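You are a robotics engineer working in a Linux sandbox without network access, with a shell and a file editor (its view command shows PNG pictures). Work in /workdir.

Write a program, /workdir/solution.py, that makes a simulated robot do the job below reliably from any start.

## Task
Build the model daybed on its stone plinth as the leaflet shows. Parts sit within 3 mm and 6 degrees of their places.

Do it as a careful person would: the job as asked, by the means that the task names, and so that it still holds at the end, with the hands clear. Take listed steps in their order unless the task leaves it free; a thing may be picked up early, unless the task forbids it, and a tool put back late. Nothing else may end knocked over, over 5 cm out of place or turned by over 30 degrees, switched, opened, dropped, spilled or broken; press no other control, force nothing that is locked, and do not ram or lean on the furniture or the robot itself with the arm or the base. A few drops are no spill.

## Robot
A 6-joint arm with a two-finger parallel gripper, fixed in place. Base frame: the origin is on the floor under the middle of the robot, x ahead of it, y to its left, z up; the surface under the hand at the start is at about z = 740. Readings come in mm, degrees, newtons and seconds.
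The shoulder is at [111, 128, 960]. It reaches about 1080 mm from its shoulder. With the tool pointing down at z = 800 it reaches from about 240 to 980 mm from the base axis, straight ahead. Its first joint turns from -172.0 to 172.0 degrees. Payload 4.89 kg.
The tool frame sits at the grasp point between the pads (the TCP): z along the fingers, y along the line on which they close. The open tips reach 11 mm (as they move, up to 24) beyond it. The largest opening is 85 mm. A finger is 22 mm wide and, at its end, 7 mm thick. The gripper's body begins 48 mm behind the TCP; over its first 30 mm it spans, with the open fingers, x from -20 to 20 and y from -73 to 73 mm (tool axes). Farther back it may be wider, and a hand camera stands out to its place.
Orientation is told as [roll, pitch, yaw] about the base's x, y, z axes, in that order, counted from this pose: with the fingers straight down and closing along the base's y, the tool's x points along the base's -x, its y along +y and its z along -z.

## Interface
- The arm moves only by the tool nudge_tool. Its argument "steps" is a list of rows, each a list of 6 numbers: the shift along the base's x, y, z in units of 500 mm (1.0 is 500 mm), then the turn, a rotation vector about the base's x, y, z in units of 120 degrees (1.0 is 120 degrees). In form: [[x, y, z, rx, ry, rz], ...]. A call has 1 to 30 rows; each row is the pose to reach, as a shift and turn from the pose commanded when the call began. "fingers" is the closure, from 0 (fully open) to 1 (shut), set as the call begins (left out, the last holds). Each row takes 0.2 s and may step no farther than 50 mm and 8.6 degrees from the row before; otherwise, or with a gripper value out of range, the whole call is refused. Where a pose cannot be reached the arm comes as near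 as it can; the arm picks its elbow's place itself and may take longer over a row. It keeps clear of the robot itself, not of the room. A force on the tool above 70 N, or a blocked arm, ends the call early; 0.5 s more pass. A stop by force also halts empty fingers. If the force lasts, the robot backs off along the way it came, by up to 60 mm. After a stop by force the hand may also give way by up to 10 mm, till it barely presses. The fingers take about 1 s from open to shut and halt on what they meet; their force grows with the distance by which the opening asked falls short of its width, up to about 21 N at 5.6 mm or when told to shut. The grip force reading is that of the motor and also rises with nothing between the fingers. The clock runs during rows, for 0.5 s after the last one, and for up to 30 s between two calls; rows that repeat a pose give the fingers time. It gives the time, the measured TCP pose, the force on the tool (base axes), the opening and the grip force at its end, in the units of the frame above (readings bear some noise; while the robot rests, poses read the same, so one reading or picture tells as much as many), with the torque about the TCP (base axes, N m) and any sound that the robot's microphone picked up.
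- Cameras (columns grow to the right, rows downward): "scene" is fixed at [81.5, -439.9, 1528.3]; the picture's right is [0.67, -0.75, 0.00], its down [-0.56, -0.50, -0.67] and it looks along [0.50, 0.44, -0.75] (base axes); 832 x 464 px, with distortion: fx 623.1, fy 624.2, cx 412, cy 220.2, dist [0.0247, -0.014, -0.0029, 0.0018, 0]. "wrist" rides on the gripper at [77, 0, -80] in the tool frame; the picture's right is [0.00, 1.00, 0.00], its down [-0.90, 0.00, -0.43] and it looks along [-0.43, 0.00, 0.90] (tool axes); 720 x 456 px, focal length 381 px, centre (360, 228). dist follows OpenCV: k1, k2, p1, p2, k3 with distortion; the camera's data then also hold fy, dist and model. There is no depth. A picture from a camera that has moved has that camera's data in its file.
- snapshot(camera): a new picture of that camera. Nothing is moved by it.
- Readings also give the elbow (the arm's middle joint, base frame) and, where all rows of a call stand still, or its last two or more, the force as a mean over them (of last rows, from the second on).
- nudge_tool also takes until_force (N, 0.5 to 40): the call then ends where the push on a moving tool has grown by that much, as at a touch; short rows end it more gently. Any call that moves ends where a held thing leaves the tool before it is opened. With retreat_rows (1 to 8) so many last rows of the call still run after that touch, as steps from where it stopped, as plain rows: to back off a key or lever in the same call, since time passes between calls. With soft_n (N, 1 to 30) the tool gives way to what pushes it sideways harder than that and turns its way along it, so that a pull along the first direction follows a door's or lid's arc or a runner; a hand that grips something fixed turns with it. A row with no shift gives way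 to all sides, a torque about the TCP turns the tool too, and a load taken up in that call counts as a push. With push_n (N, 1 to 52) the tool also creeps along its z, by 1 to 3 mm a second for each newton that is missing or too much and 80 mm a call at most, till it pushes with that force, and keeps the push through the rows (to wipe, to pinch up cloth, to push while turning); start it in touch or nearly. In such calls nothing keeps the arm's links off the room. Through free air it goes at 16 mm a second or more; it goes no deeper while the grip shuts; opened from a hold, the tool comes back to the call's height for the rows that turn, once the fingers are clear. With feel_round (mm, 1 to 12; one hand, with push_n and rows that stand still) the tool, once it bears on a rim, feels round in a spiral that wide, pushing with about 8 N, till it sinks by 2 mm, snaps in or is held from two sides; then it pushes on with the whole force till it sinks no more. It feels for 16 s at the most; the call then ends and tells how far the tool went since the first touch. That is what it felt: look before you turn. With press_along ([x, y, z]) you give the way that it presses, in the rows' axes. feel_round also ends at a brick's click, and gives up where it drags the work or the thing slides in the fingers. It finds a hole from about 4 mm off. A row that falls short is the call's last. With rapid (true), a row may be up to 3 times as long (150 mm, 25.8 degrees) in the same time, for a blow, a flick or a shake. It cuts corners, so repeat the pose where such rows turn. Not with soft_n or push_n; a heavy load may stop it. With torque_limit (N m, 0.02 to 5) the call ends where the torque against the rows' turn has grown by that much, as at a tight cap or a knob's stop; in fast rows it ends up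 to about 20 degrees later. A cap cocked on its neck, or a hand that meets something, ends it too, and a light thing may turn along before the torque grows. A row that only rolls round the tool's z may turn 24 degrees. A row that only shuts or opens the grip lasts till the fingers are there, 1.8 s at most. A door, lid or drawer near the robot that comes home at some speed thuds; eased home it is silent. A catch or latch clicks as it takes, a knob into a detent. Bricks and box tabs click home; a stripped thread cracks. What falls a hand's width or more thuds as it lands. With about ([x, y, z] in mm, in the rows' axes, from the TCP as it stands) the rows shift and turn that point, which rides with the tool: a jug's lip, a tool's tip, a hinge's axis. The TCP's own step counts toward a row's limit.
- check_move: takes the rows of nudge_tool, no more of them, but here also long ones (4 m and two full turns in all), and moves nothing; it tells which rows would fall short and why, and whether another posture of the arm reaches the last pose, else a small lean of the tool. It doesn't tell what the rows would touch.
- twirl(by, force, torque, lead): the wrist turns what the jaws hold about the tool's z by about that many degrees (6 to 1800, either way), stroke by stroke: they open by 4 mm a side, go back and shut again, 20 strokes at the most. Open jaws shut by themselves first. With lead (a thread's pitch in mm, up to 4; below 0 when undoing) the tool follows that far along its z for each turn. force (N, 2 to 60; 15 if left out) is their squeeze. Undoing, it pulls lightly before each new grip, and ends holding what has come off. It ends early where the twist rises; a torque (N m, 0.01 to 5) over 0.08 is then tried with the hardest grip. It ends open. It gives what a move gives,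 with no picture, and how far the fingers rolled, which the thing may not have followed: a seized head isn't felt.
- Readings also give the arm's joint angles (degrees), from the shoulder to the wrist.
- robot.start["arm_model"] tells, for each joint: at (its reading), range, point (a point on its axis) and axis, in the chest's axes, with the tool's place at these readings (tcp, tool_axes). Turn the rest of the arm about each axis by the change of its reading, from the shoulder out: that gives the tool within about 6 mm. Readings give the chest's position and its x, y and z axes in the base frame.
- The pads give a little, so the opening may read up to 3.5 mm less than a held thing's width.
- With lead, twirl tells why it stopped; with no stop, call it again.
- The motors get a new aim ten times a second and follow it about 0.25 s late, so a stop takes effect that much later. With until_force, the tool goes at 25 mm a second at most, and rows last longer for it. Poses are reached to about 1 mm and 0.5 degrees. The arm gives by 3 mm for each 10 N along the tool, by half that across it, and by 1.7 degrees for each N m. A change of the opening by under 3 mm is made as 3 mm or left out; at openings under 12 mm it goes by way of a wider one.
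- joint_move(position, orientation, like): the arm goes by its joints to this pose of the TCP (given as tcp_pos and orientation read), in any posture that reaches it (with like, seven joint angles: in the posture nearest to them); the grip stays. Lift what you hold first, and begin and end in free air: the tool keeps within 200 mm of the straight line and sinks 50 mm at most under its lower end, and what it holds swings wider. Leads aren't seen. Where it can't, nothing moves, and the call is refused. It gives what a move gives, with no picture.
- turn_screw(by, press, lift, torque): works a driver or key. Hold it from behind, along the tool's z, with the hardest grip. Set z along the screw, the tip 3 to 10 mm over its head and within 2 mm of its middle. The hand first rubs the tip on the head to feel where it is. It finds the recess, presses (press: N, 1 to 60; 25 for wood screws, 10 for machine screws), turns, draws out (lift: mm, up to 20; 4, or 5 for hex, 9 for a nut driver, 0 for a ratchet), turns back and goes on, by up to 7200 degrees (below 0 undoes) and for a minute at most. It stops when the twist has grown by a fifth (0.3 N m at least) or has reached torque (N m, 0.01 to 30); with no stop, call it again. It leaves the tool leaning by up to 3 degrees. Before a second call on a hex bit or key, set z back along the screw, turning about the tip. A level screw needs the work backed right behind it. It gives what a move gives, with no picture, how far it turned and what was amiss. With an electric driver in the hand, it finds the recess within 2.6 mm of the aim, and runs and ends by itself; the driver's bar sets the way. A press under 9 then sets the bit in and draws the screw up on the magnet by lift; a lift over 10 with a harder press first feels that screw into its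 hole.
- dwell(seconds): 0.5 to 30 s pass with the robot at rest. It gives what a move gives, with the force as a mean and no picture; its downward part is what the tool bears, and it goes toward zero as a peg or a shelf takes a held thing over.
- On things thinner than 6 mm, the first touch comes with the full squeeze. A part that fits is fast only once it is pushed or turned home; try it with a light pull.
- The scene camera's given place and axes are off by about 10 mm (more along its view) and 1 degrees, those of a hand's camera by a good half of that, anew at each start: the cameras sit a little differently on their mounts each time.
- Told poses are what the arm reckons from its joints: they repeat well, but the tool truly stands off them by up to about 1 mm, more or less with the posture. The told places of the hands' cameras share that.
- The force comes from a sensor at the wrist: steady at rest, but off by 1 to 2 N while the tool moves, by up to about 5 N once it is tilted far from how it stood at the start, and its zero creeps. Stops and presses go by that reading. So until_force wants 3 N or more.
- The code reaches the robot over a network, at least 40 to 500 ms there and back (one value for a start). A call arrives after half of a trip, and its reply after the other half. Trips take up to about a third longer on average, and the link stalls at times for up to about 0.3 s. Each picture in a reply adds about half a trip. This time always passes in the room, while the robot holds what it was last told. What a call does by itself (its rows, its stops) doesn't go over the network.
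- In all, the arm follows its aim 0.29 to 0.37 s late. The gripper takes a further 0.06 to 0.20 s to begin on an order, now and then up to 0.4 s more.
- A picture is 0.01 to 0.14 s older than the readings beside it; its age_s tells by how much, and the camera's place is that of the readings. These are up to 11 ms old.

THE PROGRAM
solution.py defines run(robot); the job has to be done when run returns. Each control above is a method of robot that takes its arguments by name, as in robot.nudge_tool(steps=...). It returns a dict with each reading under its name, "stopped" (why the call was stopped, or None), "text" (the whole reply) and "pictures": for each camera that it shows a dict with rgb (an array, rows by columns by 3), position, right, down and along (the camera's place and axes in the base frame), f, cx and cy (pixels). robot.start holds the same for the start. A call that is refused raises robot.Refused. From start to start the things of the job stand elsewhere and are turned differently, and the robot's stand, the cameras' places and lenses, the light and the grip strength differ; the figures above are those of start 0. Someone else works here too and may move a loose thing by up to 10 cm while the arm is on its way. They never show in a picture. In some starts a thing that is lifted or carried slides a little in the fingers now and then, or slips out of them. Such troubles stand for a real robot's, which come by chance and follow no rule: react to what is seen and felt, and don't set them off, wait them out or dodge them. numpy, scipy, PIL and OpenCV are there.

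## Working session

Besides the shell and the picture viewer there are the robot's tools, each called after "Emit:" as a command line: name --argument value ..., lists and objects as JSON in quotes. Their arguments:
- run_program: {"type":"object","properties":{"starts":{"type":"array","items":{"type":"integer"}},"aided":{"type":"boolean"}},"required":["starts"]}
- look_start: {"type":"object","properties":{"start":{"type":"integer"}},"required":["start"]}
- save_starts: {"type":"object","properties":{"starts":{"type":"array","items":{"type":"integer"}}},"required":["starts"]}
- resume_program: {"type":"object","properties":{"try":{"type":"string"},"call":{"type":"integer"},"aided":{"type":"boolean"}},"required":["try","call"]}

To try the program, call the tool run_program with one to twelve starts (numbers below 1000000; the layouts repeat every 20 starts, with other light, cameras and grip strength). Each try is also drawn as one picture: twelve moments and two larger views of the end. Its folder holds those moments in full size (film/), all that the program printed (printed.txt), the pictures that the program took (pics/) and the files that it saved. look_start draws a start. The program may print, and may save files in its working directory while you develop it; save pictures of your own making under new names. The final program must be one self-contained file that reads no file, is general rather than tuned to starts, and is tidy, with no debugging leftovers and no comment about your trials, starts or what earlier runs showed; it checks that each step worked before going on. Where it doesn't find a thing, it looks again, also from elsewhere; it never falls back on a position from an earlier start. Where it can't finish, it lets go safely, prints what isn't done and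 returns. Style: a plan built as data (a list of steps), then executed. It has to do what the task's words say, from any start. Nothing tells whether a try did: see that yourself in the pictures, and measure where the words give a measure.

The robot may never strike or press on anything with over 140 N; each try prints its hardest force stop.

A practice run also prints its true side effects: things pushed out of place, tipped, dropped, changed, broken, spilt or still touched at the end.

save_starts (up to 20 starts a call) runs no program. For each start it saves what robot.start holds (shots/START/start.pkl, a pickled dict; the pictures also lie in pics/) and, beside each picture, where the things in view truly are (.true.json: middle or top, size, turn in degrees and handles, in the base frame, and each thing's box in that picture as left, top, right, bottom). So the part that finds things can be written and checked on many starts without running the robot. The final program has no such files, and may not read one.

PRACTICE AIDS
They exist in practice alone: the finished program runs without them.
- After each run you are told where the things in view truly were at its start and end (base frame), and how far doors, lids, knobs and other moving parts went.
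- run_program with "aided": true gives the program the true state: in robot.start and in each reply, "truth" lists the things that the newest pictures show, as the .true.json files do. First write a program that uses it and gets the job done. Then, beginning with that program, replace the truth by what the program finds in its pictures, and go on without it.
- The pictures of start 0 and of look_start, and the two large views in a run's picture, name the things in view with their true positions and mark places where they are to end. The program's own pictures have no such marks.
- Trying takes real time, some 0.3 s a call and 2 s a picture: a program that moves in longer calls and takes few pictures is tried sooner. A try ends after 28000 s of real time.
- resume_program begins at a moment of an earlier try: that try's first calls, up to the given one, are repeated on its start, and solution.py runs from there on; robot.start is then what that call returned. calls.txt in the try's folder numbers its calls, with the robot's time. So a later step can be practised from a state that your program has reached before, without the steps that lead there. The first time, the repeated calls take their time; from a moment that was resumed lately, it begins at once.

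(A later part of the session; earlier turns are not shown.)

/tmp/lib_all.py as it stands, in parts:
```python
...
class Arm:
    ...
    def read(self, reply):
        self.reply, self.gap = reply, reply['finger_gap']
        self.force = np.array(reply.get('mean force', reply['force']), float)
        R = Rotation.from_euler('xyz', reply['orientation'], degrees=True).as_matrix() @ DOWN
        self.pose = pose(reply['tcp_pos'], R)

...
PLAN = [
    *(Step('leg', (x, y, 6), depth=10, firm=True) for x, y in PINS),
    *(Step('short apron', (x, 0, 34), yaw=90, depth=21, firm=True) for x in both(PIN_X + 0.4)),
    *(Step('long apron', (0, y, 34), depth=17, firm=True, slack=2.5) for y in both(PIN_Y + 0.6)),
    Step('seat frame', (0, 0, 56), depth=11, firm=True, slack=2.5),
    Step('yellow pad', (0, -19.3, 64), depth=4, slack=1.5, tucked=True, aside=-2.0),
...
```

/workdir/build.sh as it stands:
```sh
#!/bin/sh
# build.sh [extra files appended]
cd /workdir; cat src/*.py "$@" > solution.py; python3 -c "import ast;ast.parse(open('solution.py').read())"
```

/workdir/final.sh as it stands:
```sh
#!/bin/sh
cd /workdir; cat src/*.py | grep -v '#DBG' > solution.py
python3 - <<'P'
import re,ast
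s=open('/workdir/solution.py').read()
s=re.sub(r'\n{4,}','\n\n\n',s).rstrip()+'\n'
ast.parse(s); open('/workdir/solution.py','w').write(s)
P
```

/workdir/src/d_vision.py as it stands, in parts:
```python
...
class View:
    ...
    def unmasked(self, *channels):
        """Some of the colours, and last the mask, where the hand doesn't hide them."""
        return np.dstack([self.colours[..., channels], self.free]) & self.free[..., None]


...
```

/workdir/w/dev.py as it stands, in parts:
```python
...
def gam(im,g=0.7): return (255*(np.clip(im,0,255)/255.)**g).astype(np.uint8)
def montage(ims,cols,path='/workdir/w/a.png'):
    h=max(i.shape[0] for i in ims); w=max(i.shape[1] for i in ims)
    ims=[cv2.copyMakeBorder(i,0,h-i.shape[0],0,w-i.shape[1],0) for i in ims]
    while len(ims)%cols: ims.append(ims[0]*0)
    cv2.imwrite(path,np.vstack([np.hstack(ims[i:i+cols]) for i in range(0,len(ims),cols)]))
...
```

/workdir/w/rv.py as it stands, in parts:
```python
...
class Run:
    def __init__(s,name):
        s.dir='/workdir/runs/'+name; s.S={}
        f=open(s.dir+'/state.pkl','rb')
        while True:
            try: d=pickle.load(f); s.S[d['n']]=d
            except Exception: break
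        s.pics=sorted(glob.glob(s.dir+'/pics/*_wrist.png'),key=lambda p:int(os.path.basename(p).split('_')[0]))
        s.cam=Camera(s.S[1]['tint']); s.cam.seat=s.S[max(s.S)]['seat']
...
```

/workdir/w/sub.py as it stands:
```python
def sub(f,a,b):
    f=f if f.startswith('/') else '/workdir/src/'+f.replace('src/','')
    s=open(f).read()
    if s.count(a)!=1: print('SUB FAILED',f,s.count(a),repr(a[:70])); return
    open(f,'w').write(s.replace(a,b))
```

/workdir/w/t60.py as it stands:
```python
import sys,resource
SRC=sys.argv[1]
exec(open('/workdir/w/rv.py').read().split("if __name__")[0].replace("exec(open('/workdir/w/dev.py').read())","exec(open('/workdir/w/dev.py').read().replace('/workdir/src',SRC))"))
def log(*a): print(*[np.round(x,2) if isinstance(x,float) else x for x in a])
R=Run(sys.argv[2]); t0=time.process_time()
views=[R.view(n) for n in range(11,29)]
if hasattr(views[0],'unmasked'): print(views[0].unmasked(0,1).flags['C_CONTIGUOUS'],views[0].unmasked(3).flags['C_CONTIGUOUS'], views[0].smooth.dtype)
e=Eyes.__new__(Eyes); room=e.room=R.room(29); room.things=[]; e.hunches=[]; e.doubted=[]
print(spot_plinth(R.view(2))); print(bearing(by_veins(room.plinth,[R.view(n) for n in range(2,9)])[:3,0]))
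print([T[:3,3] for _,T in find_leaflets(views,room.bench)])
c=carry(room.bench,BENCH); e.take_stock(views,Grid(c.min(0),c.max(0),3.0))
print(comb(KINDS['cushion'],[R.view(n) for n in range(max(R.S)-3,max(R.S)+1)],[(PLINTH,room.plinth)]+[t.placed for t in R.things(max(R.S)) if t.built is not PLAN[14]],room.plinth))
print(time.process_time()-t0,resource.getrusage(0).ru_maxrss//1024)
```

```bash
cd /workdir; python3 - <<'P'
exec(open('w/sub.py').read())
sub('d_vision.py','''np.dstack([self.colours[..., channels], self.free]) & self.free[..., None]''','''cv2.merge([self.colours[..., channel] & self.free for channel in channels] + [self.free])''')
P
python3 w/t60.py /workdir/src 056_start196 > /tmp/b.txt 2>&1; diff -y -W 150 /tmp/a.txt /tmp/b.txt
```

```text
									  >	True True uint16
(array([[  0.04,  -1.  ,   0.  , 572.81],					(array([[  0.04,  -1.  ,   0.  , 572.81],
       [  1.  ,   0.04,   0.  , 163.46],					       [  1.  ,   0.04,   0.  , 163.46],
       [  0.  ,   0.  ,   1.  , 740.  ],					       [  0.  ,   0.  ,   1.  , 740.  ],
       [  0.  ,   0.  ,   0.  ,   1.  ]]), True)				       [  0.  ,   0.  ,   0.  ,   1.  ]]), True)
-92.32052285294705								-92.32052285294705
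[array([857.2 , 163.24, 739.74]), array([ 841.34, -548.76,  739.73])]		[array([857.2 , 163.24, 739.74]), array([ 841.34, -548.76,  739.73])]
  found seat frame [509.01 454.02 746.  ] 170 tilt 0 1.02			  found seat frame [509.01 454.02 746.  ] 170 tilt 0 1.02
  found red pad [631.18 583.44 746.  ] -1 tilt 0 0.79			  |	  found red pad [631.17 583.44 746.  ] -1 tilt 0 0.79
  found yellow pad [796.32 492.06 746.  ] 177 tilt 0 0.86			  found yellow pad [796.32 492.06 746.  ] 177 tilt 0 0.86
  found long apron [750.19 183.33 756.  ] 90 tilt 0 0.92			  found long apron [750.19 183.33 756.  ] 90 tilt 0 0.92
  found long apron [700.19 183.33 756.  ] 90 tilt 0 0.85			  found long apron [700.19 183.33 756.  ] 90 tilt 0 0.85
  found backrest [805.45 182.86 764.5 ] 90 tilt 0 0.79			  |	  found backrest [805.45 182.85 764.5 ] 90 tilt 0 0.79
  found low table [ 554.   -190.22  752.  ] 10 tilt 0 0.88			  found low table [ 554.   -190.22  752.  ] 10 tilt 0 0.88
  found short apron [ 814.66 -182.85  751.  ] 18 tilt 0 0.99			  found short apron [ 814.66 -182.85  751.  ] 18 tilt 0 0.99
  found short apron [939.47 -97.53 751.  ] 3 tilt 0 0.83			  found short apron [939.47 -97.53 751.  ] 3 tilt 0 0.83
  found armrest [555.07 -65.84 760.  ] 0 tilt 1 0.81				  found armrest [555.07 -65.84 760.  ] 0 tilt 1 0.81
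  found armrest [ 555.01 -111.68  760.  ] 0 tilt 0 0.8				  found armrest [ 555.01 -111.68  760.  ] 0 tilt 0 0.8
  found bolster [ 664.17 -114.84  747.25] 175 tilt 0 0.85		  |	  found bolster [ 664.17 -114.86  747.25] 175 tilt 0 0.85
  found bolster [328.46 142.83 747.25] 101 tilt 0 0.73				  found bolster [328.46 142.83 747.25] 101 tilt 0 0.73
  found cushion [718.47  13.15 745.6 ] 10 tilt 0 0.86				  found cushion [718.47  13.15 745.6 ] 10 tilt 0 0.86
  found cushion [ 685.  -163.1  745.6] 75 tilt 0 0.8			  |	  found cushion [ 684.99 -163.1   745.6 ] 75 tilt 0 0.8
  found leg [441.05 220.8  770.5 ] 39 tilt 0 0.93				  found leg [441.05 220.8  770.5 ] 39 tilt 0 0.93
  found leg [ 418.66 -180.86  770.5 ] 20 tilt 0 0.92				  found leg [ 418.66 -180.86  770.5 ] 20 tilt 0 0.92
  found leg [411.86 -49.17 770.5 ] 41 tilt 0 0.91				  found leg [411.86 -49.17 770.5 ] 41 tilt 0 0.91
  found leg [720.96 -64.72 770.5 ] 46 tilt 0 0.9				  found leg [720.96 -64.72 770.5 ] 46 tilt 0 0.9
  missing []									  missing []
(array([[  1.  ,   0.05,  -0.01, 575.44],				  |	(array([[  1.  ,   0.05,  -0.01, 575.42],
       [ -0.05,   1.  ,   0.01, 213.39],				  |	       [ -0.05,   1.  ,   0.02, 213.37],
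       [  0.01,  -0.01,   1.  , 816.74],				  |	       [  0.01,  -0.02,   1.  , 816.75],
       [  0.  ,   0.  ,   0.  ,   1.  ]]), np.float64(0.83436212987849	  |	       [  0.  ,   0.  ,   0.  ,   1.  ]]), np.float64(0.83460939783129
31.969016328 403							  |	28.728698296 262
```

```bash
cd /workdir; ./final.sh; python3 w/lint.py; awk 'length>120' solution.py; wc solution.py; grep -n "DBG\|log(\|DEBUG" solution.py
```

```text
  2545  15681 124552 solution.py
493:    log = np.log(smooth)
1037:        shade = np.log(ndimage.map_coordinates(red, uv.T[::-1], order=1) + 5).reshape(grid.shape)
```

View /workdir/runs/056_start196/film.png

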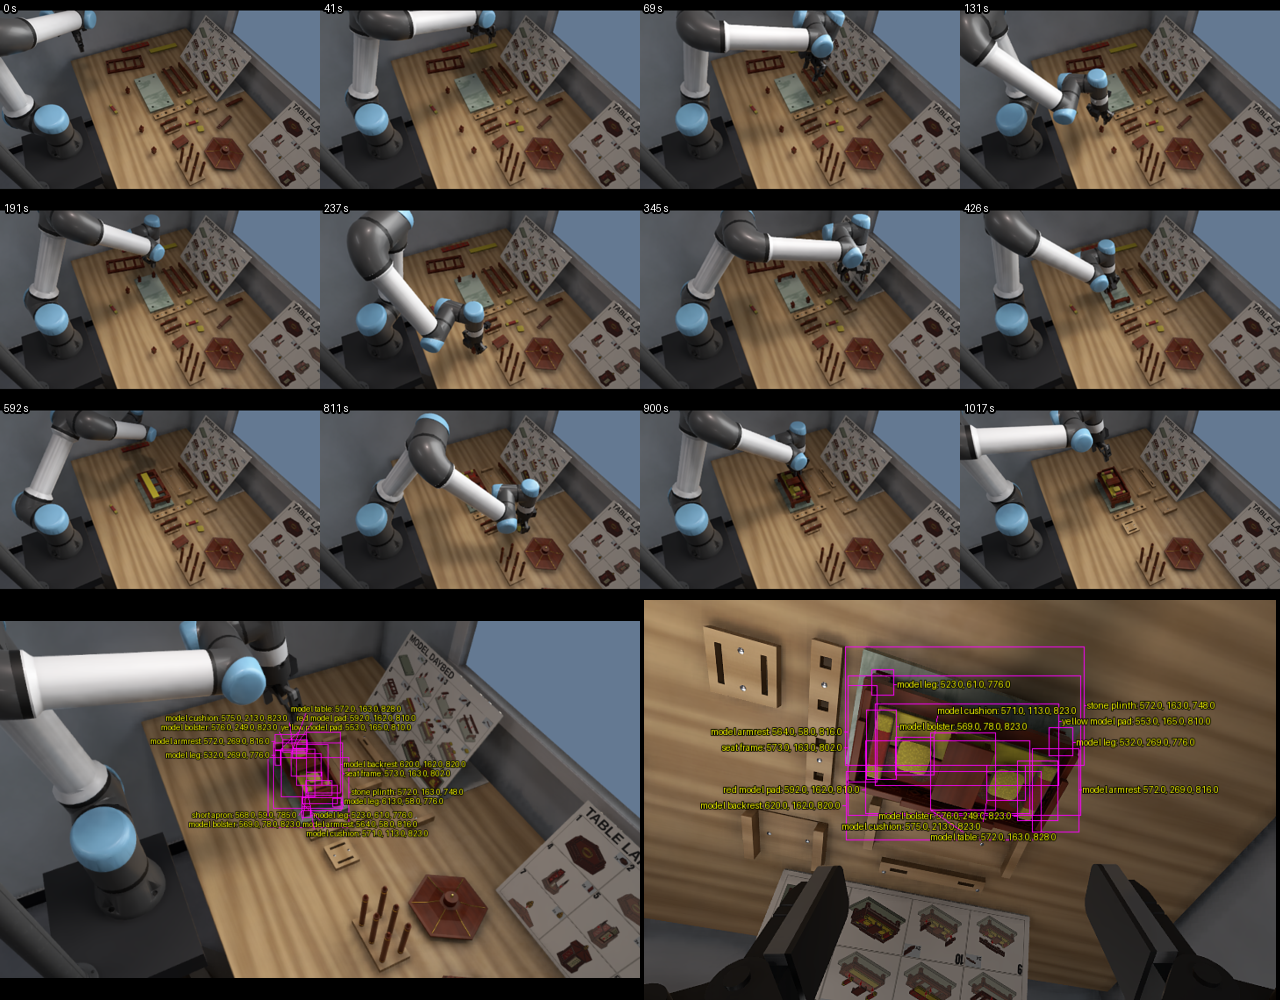

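Emit:
run_program --starts '[201]'

```text
start 201: the program ran to its end; ended at 2278 s after 1539 calls; force stops 0; side effects: none; picture: runs/057_start201/film.png
truly, at the start (base frame, mm): stone plinth middle [596.0, 139.0, 748.0], turned 26.0 degrees; model leg middle [559.0, 306.0, 770.0], turned -171.0 degrees; model leg middle [860.0, -20.0, 770.0], turned 58.0 degrees; model leg middle [696.0, -210.0, 770.0], turned -64.0 degrees; model leg middle [678.0, -153.0, 770.0], turned -178.0 degrees; short apron middle [916.0, -129.0, 756.0], turned -125.0 degrees; long apron middle [850.0, 183.0, 756.0], turned -90.0 degrees; short apron middle [1035.0, -145.0, 751.0], turned -68.0 degrees; long apron middle [900.0, 183.0, 756.0], turned -90.0 degrees; seat frame middle [805.0, 405.0, 746.0], turned 6.0 degrees; yellow model pad middle [847.0, 529.0, 746.0], turned 0.0 degrees; red model pad middle [745.0, 594.0, 746.0], turned 6.0 degrees; model backrest middle [955.0, 183.0, 764.0], turned -90.0 degrees; model armrest middle [705.0, -66.0, 760.0], turned 0.0 degrees; model armrest middle [705.0, -112.0, 760.0], turned 0.0 degrees; model bolster middle [934.0, -210.0, 747.0], turned -88.0 degrees
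truly, at the end (base frame, mm): stone plinth middle [596.0, 139.0, 748.0], turned 26.0 degrees; model leg middle [709.0, 144.0, 776.0], turned -64.0 degrees; model leg middle [522.0, 53.0, 776.0], turned 116.0 degrees; model leg middle [475.0, 136.0, 787.0], turned 119.0 degrees; model leg middle [669.0, 225.0, 776.0], turned -64.0 degrees; short apron middle [495.0, 95.0, 801.0], turned 117.0 degrees; long apron middle [522.0, 388.0, 746.0], turned -63.0 degrees; short apron middle [689.0, 184.0, 785.0], turned -64.0 degrees; long apron middle [614.0, 99.0, 796.0], turned 25.0 degrees; seat frame middle [805.0, 405.0, 746.0], turned 6.0 degrees; yellow model pad middle [847.0, 529.0, 746.0], turned 0.0 degrees; red model pad middle [745.0, 594.0, 746.0], turned 6.0 degrees; model backrest middle [955.0, 183.0, 764.0], turned -90.0 degrees; model armrest middle [705.0, -66.0, 760.0], turned 0.0 degrees; model armrest middle [705.0, -112.0, 760.0], turned 0.0 degrees; model bolster middle [934.0, -210.0, 747.0], turned -88.0 degrees
Trying again: the long apron does not go in
Trying again: the long apron does not go in
Trying again: the long apron does not go in
Trying again: the long apron does not go in
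Trying again: the long apron does not go in
Trying again: the long apron does not go in
Trying again: the long apron does not go in
Trying again: the long apron does not go in
Trying again: the long apron does not go in
Trying again: the long apron does not go in
Trying again: the long apron does not go in
Trying again: the long apron does not go in
Trying again: the long apron stands proud
Trying again: the long apron stands proud
Trying again: the plinth is not where it was
Giving up: a part cannot be brought into a good position. Not put in: long apron, seat frame, yellow pad, red pad, bolster, bolster, low table, cushion, cushion, backrest, armrest, armrest
```

```bash
cd /workdir; ls runs/057_start201; ls runs/057_start201/pics | wc -l; sed -n 1,260p runs/057_start201/calls.txt | awk '{printf "%s ", $0; if (NR%6==0) print ""}' | cut -c1-220; ./build.sh w/dbg.py
```

```text
calls.txt
film
film.png
pics
printed.txt
solution.py
1244
1 3.0 s nudge_tool 2 3.1 s snapshot 3 4.9 s nudge_tool 4 5.0 s snapshot 5 9.2 s nudge_tool 6 9.4 s snapshot 
7 12.0 s nudge_tool 8 12.1 s snapshot 9 15.3 s nudge_tool 10 15.4 s snapshot 11 18.2 s nudge_tool 12 18.3 s snapshot 
13 21.7 s nudge_tool 14 21.8 s snapshot 15 24.4 s nudge_tool 16 24.5 s snapshot 17 30.7 s nudge_tool 18 30.9 s snapshot 
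19 33.2 s nudge_tool 20 33.4 s snapshot 21 35.5 s nudge_tool 22 35.7 s snapshot 23 59.6 s nudge_tool 24 59.7 s snapshot 
25 61.7 s nudge_tool 26 61.9 s snapshot 27 63.8 s nudge_tool 28 64.0 s snapshot 29 66.0 s nudge_tool 30 66.1 s snapshot 
31 68.1 s nudge_tool 32 68.2 s snapshot 33 70.2 s nudge_tool 34 70.3 s snapshot 35 72.3 s nudge_tool 36 72.4 s snapshot 
37 75.3 s nudge_tool 38 75.4 s snapshot 39 77.4 s nudge_tool 40 77.5 s snapshot 41 79.7 s nudge_tool 42 79.8 s snapshot 
43 82.9 s nudge_tool 44 83.0 s snapshot 45 84.8 s nudge_tool 46 84.9 s snapshot 47 86.9 s nudge_tool 48 87.0 s snapshot 
49 89.0 s nudge_tool 50 89.1 s snapshot 51 91.1 s nudge_tool 52 91.2 s snapshot 53 93.2 s nudge_tool 54 93.3 s snapshot 
55 95.0 s nudge_tool 56 95.2 s snapshot 57 125.6 s nudge_tool 58 125.8 s snapshot 59 127.1 s nudge_tool 60 131.1 s nudge_tool 
61 132.6 s nudge_tool 62 134.2 s nudge_tool 63 134.3 s snapshot 64 137.4 s nudge_tool 65 137.5 s snapshot 66 139.3 s nudge_tool 
67 139.4 s snapshot 68 141.7 s nudge_tool 69 143.1 s nudge_tool 70 144.8 s nudge_tool 71 145.1 s snapshot 72 149.2 s nudge_tool 
73 149.3 s snapshot 74 150.7 s nudge_tool 75 154.6 s nudge_tool 76 156.2 s nudge_tool 77 157.8 s nudge_tool 78 157.9 s snapshot 
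79 165.1 s nudge_tool 80 166.6 s nudge_tool 81 166.7 s snapshot 82 168.5 s nudge_tool 83 168.7 s snapshot 84 171.0 s nudge_tool 
85 172.6 s nudge_tool 86 174.2 s nudge_tool 87 174.3 s snapshot 88 181.6 s nudge_tool 89 181.7 s snapshot 90 183.0 s nudge_tool 
91 187.0 s nudge_tool 92 188.7 s nudge_tool 93 190.4 s nudge_tool 94 190.5 s snapshot 95 196.0 s nudge_tool 96 196.2 s snapshot 
97 197.9 s nudge_tool 98 198.1 s snapshot 99 200.3 s nudge_tool 100 202.3 s nudge_tool 101 203.8 s nudge_tool 102 205.9 s nudge_tool 
103 207.1 s nudge_tool 104 208.4 s nudge_tool 105 210.2 s nudge_tool 106 211.7 s nudge_tool 107 211.8 s snapshot 108 216.7 s nudge_tool 
109 216.8 s snapshot 110 218.1 s nudge_tool 111 222.1 s nudge_tool 112 223.6 s nudge_tool 113 225.2 s nudge_tool 114 225.3 s snapshot 
115 231.5 s nudge_tool 116 231.7 s snapshot 117 233.5 s nudge_tool 118 233.6 s snapshot 119 235.9 s nudge_tool 120 237.8 s nudge_tool 
121 239.4 s nudge_tool 122 239.5 s snapshot 123 245.2 s nudge_tool 124 245.4 s snapshot 125 246.9 s nudge_tool 126 249.4 s nudge_tool 
127 251.0 s nudge_tool 128 252.5 s nudge_tool 129 252.7 s snapshot 130 258.8 s nudge_tool 131 258.9 s snapshot 132 260.9 s nudge_tool 
133 261.0 s snapshot 134 262.8 s nudge_tool 135 262.9 s snapshot 136 264.7 s nudge_tool 137 264.9 s snapshot 138 266.6 s nudge_tool 
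139 266.8 s snapshot 140 268.6 s nudge_tool 141 271.3 s nudge_tool 142 273.3 s nudge_tool 143 274.9 s nudge_tool 144 275.0 s snapshot 
145 290.1 s nudge_tool 146 290.2 s snapshot 147 291.9 s nudge_tool 148 293.4 s nudge_tool 149 295.6 s nudge_tool 150 297.3 s nudge_tool 
151 297.4 s snapshot 152 300.1 s nudge_tool 153 300.3 s snapshot 154 301.9 s nudge_tool 155 304.1 s nudge_tool 156 305.4 s nudge_tool 
157 307.0 s nudge_tool 158 310.3 s nudge_tool 159 310.4 s snapshot 160 313.8 s nudge_tool 161 313.9 s snapshot 162 317.2 s nudge_tool 
163 317.4 s snapshot 164 320.7 s nudge_tool 165 320.9 s snapshot 166 325.6 s nudge_tool 167 325.8 s snapshot 168 327.3 s nudge_tool 
169 329.2 s nudge_tool 170 331.0 s nudge_tool 171 332.5 s nudge_tool 172 332.7 s snapshot 173 336.7 s nudge_tool 174 336.8 s snapshot 
175 338.8 s nudge_tool 176 338.9 s snapshot 177 340.7 s nudge_tool 178 340.9 s snapshot 179 344.0 s nudge_tool 180 346.0 s nudge_tool 
181 347.6 s nudge_tool 182 347.7 s snapshot 183 356.6 s nudge_tool 184 357.5 s nudge_tool 185 357.6 s snapshot 186 359.1 s nudge_tool 
187 360.9 s nudge_tool 188 362.6 s nudge_tool 189 364.2 s nudge_tool 190 364.3 s snapshot 191 370.4 s nudge_tool 192 370.6 s snapshot 
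193 372.6 s nudge_tool 194 372.7 s snapshot 195 374.4 s nudge_tool 196 374.6 s snapshot 197 376.4 s nudge_tool 198 376.5 s snapshot 
199 378.4 s nudge_tool 200 378.5 s snapshot 201 380.3 s nudge_tool 202 382.7 s nudge_tool 203 384.6 s nudge_tool 204 386.2 s nudge_tool 
205 386.3 s snapshot 206 391.6 s nudge_tool 207 391.8 s snapshot 208 393.3 s nudge_tool 209 394.8 s nudge_tool 210 396.4 s nudge_tool 
211 398.0 s nudge_tool 212 398.1 s snapshot 213 404.1 s nudge_tool 214 404.2 s snapshot 215 406.3 s nudge_tool 216 406.6 s snapshot 
217 409.3 s nudge_tool 218 409.5 s snapshot 219 411.1 s nudge_tool 220 411.2 s snapshot 221 412.9 s nudge_tool 222 413.0 s snapshot 
223 414.9 s nudge_tool 224 415.0 s snapshot 225 418.0 s nudge_tool 226 418.1 s snapshot 227 419.8 s nudge_tool 228 419.9 s snapshot 
229 421.6 s nudge_tool 230 421.7 s snapshot 231 423.2 s nudge_tool 232 424.7 s nudge_tool 233 426.1 s nudge_tool 234 426.2 s snapshot 
235 427.9 s nudge_tool 236 428.0 s snapshot 237 429.9 s nudge_tool 238 430.0 s snapshot 239 431.6 s nudge_tool 240 433.5 s nudge_tool 
241 434.8 s nudge_tool 242 435.0 s snapshot 243 436.6 s nudge_tool 244 436.7 s snapshot 245 438.8 s nudge_tool 246 439.0 s snapshot 
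247 440.9 s nudge_tool 248 441.0 s snapshot 249 443.0 s nudge_tool 250 443.1 s snapshot 251 445.2 s nudge_tool 252 446.2 s nudge_tool 
253 448.4 s nudge_tool 254 448.6 s snapshot 255 450.2 s nudge_tool 256 450.4 s snapshot 257 452.0 s nudge_tool 258 452.1 s snapshot 
259 454.1 s nudge_tool 260 454.2 s snapshot 
```

View /workdir/runs/057_start201/film.png

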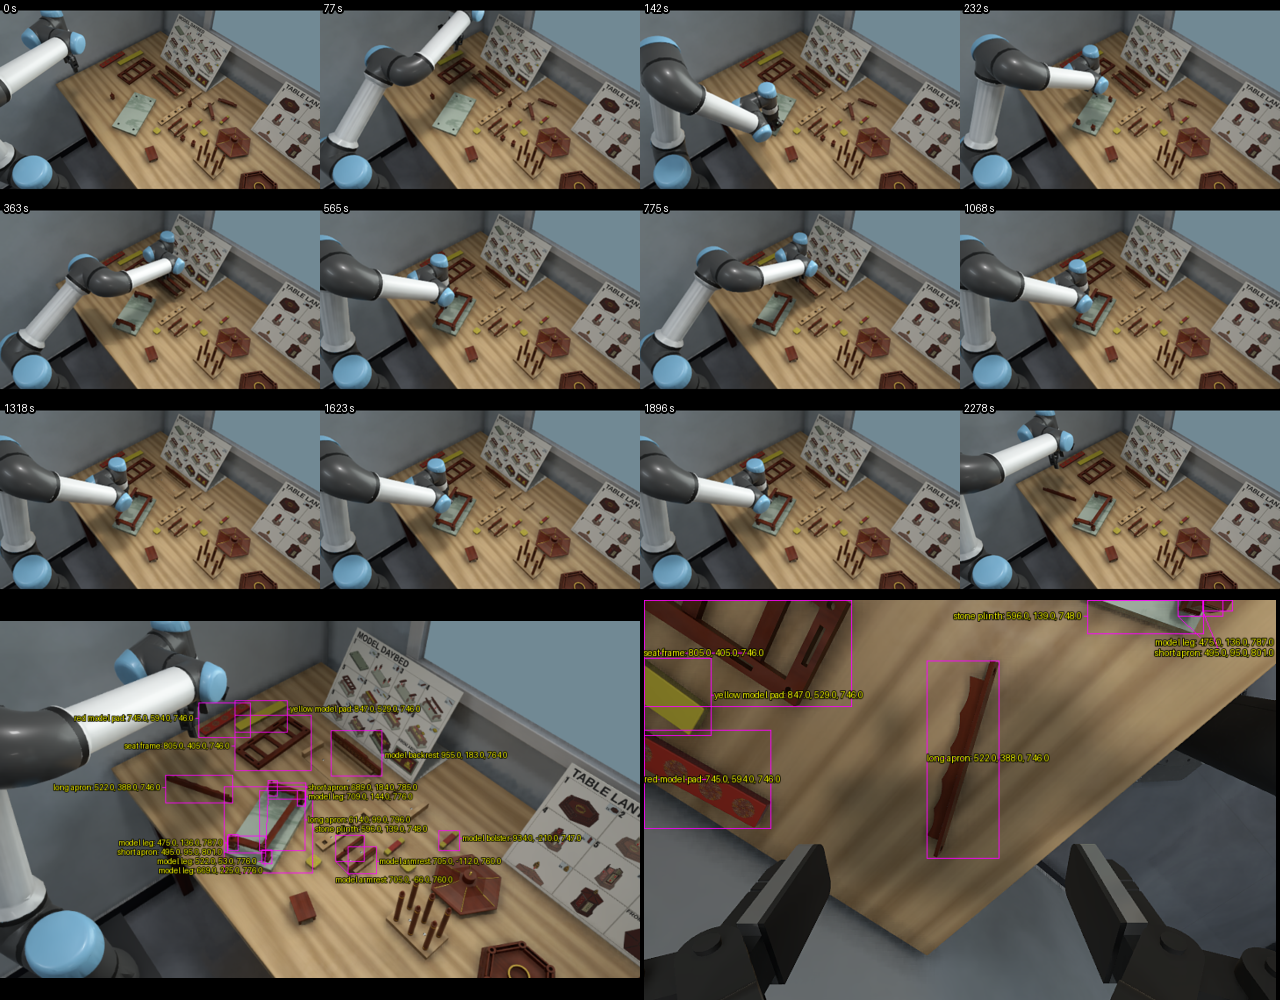

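```bash
cd /workdir; cat > w/pm.py <<'P'
# pm.py RUN cols scale n..: montage of raw wrist pictures by their index
import sys,glob,os,cv2,numpy as np
d='/workdir/runs/'+sys.argv[1]; cols=int(sys.argv[2]); k=float(sys.argv[3])
pics=sorted(glob.glob(d+'/pics/*_wrist.png'),key=lambda p:int(os.path.basename(p).split('_')[0]))
calls=[l.split() for l in open(d+'/calls.txt')]; snaps=[c for c in calls if c[-1]=='snapshot']
off=len(pics)-len(snaps); ims=[]
for n in map(int,sys.argv[4:]):
    im=cv2.imread(pics[n-1+off]); im=(255*(im/255.)**.7).astype(np.uint8); im=cv2.resize(im,None,fx=k,fy=k,interpolation=cv2.INTER_AREA if k<1 else cv2.INTER_CUBIC)
    cv2.putText(im,f'#{n} c{snaps[n-1][0]} {snaps[n-1][1]}s',(4,16),0,.5,(0,255,255),1); ims.append(im)
while len(ims)%cols: ims.append(ims[0]*0)
cv2.imwrite('/workdir/w/a.png',np.vstack([np.hstack(ims[i:i+cols]) for i in range(0,len(ims),cols)]))
P
grep snapshot runs/057_start201/calls.txt | awk '{print NR": c"$1" "$2}' | sed -n 45,110p | tr '\n' ' '; python3 w/pm.py 057_start201 3 0.8 57 58 69 75 77 78 79 82 85 88 91 94
```

```text
45: c114 225.3 46: c116 231.7 47: c118 233.6 48: c122 239.5 49: c124 245.4 50: c129 252.7 51: c131 258.9 52: c133 261.0 53: c135 262.9 54: c137 264.9 55: c139 266.8 56: c144 275.0 57: c146 290.2 58: c151 297.4 59: c153 300.3 60: c159 310.4 61: c161 313.9 62: c163 317.4 63: c165 320.9 64: c167 325.8 65: c172 332.7 66: c174 336.8 67: c176 338.9 68: c178 340.9 69: c182 347.7 70: c185 357.6 71: c190 364.3 72: c192 370.6 73: c194 372.7 74: c196 374.6 75: c198 376.5 76: c200 378.5 77: c205 386.3 78: c207 391.8 79: c212 398.1 80: c214 404.2 81: c216 406.6 82: c218 409.5 83: c220 411.2 84: c222 413.0 85: c224 415.0 86: c226 418.1 87: c228 419.9 88: c230 421.7 89: c234 426.2 90: c236 428.0 91: c238 430.0 92: c242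 435.0 93: c244 436.7 94: c246 439.0 95: c248 441.0 96: c250 443.1 97: c254 448.6 98: c256 450.4 99: c258 452.1 100: c260 454.2 101: c262 456.2 102: c264 458.4 103: c268 463.7 104: c270 465.4 105: c273 472.6 106: c279 481.4 107: c281 484.7 108: c283 488.2 109: c285 491.3 110: c287 503.8 
```

View /workdir/w/a.png

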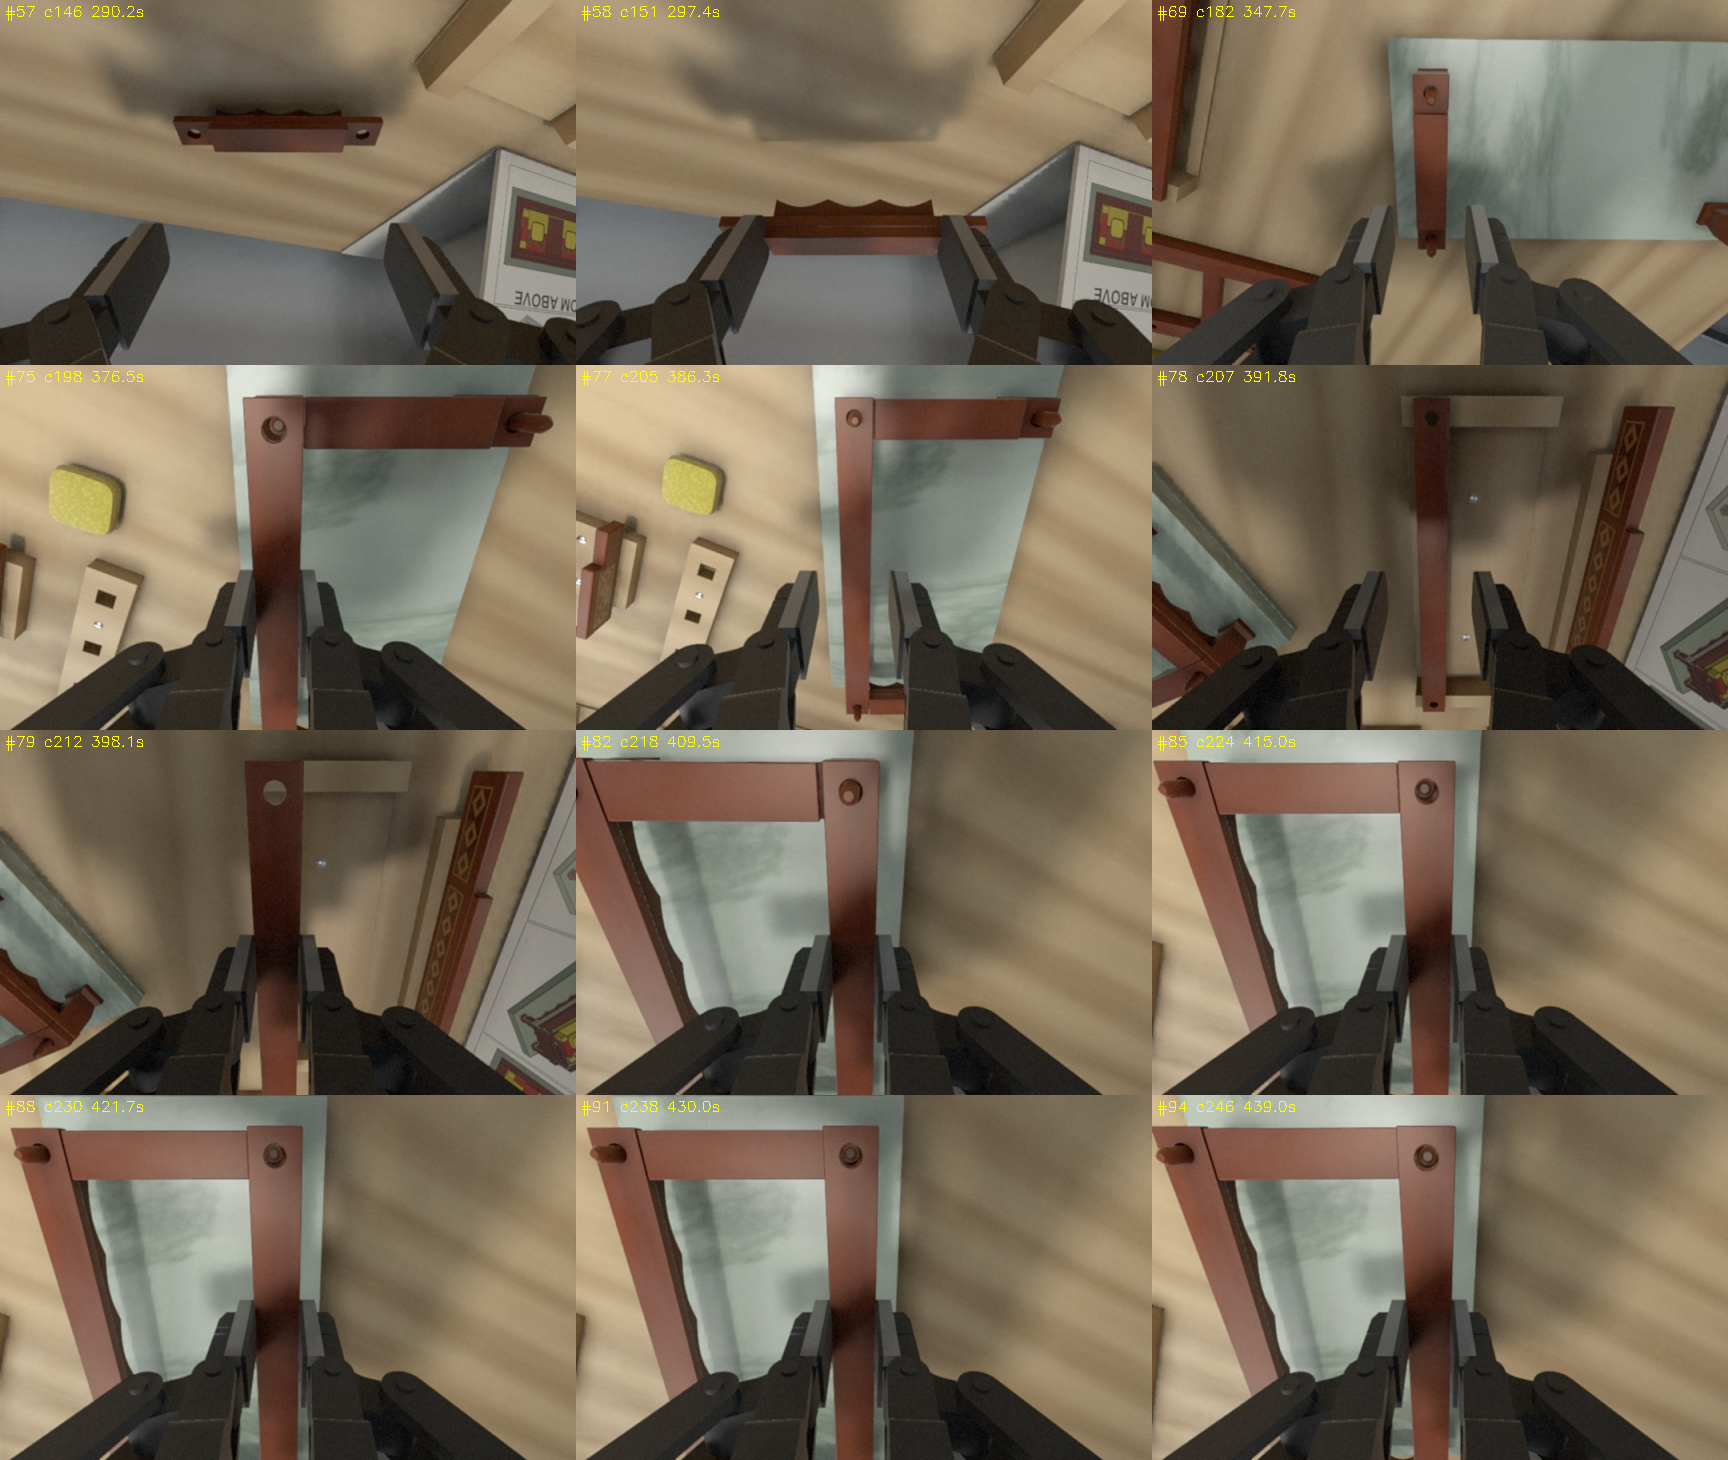

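```bash
cd /workdir; python3 w/pm.py 057_start201 3 0.8 38 39 40 42 43 48 51 55 56 106 107 108
```

```text
(no output)
```

View /workdir/w/a.png

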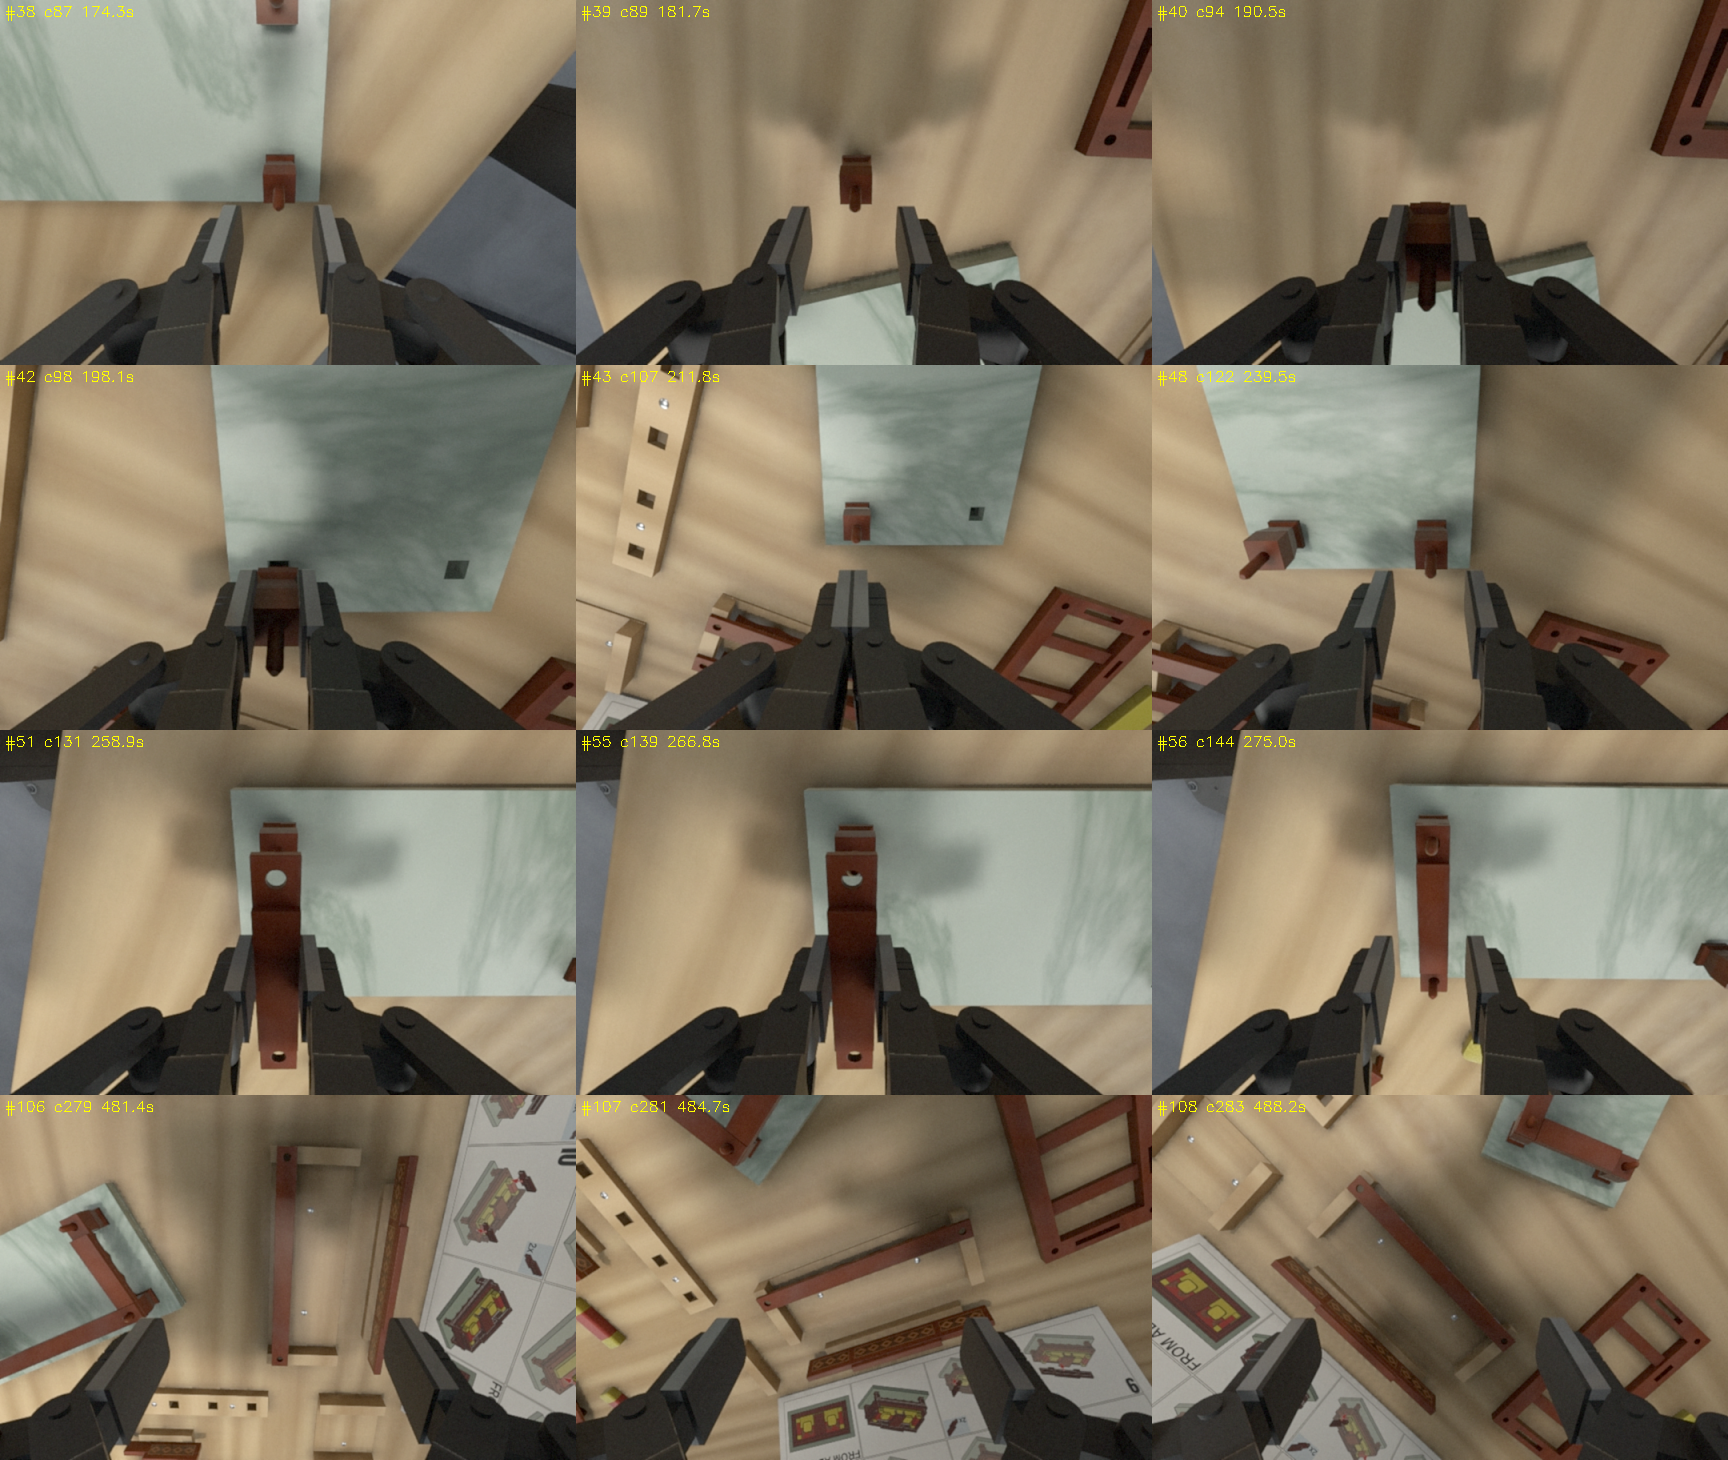

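```bash
cd /workdir; cat > /tmp/stop.py <<'P'

del PLAN[8:]
TRIES = 2
P
./build.sh w/dbg.py /tmp/stop.py; python3 w/pm.py 057_start201 3 0.8 80 81 82 83 84 85 110 111 112 113 89 92
```

```text
(no output)
```

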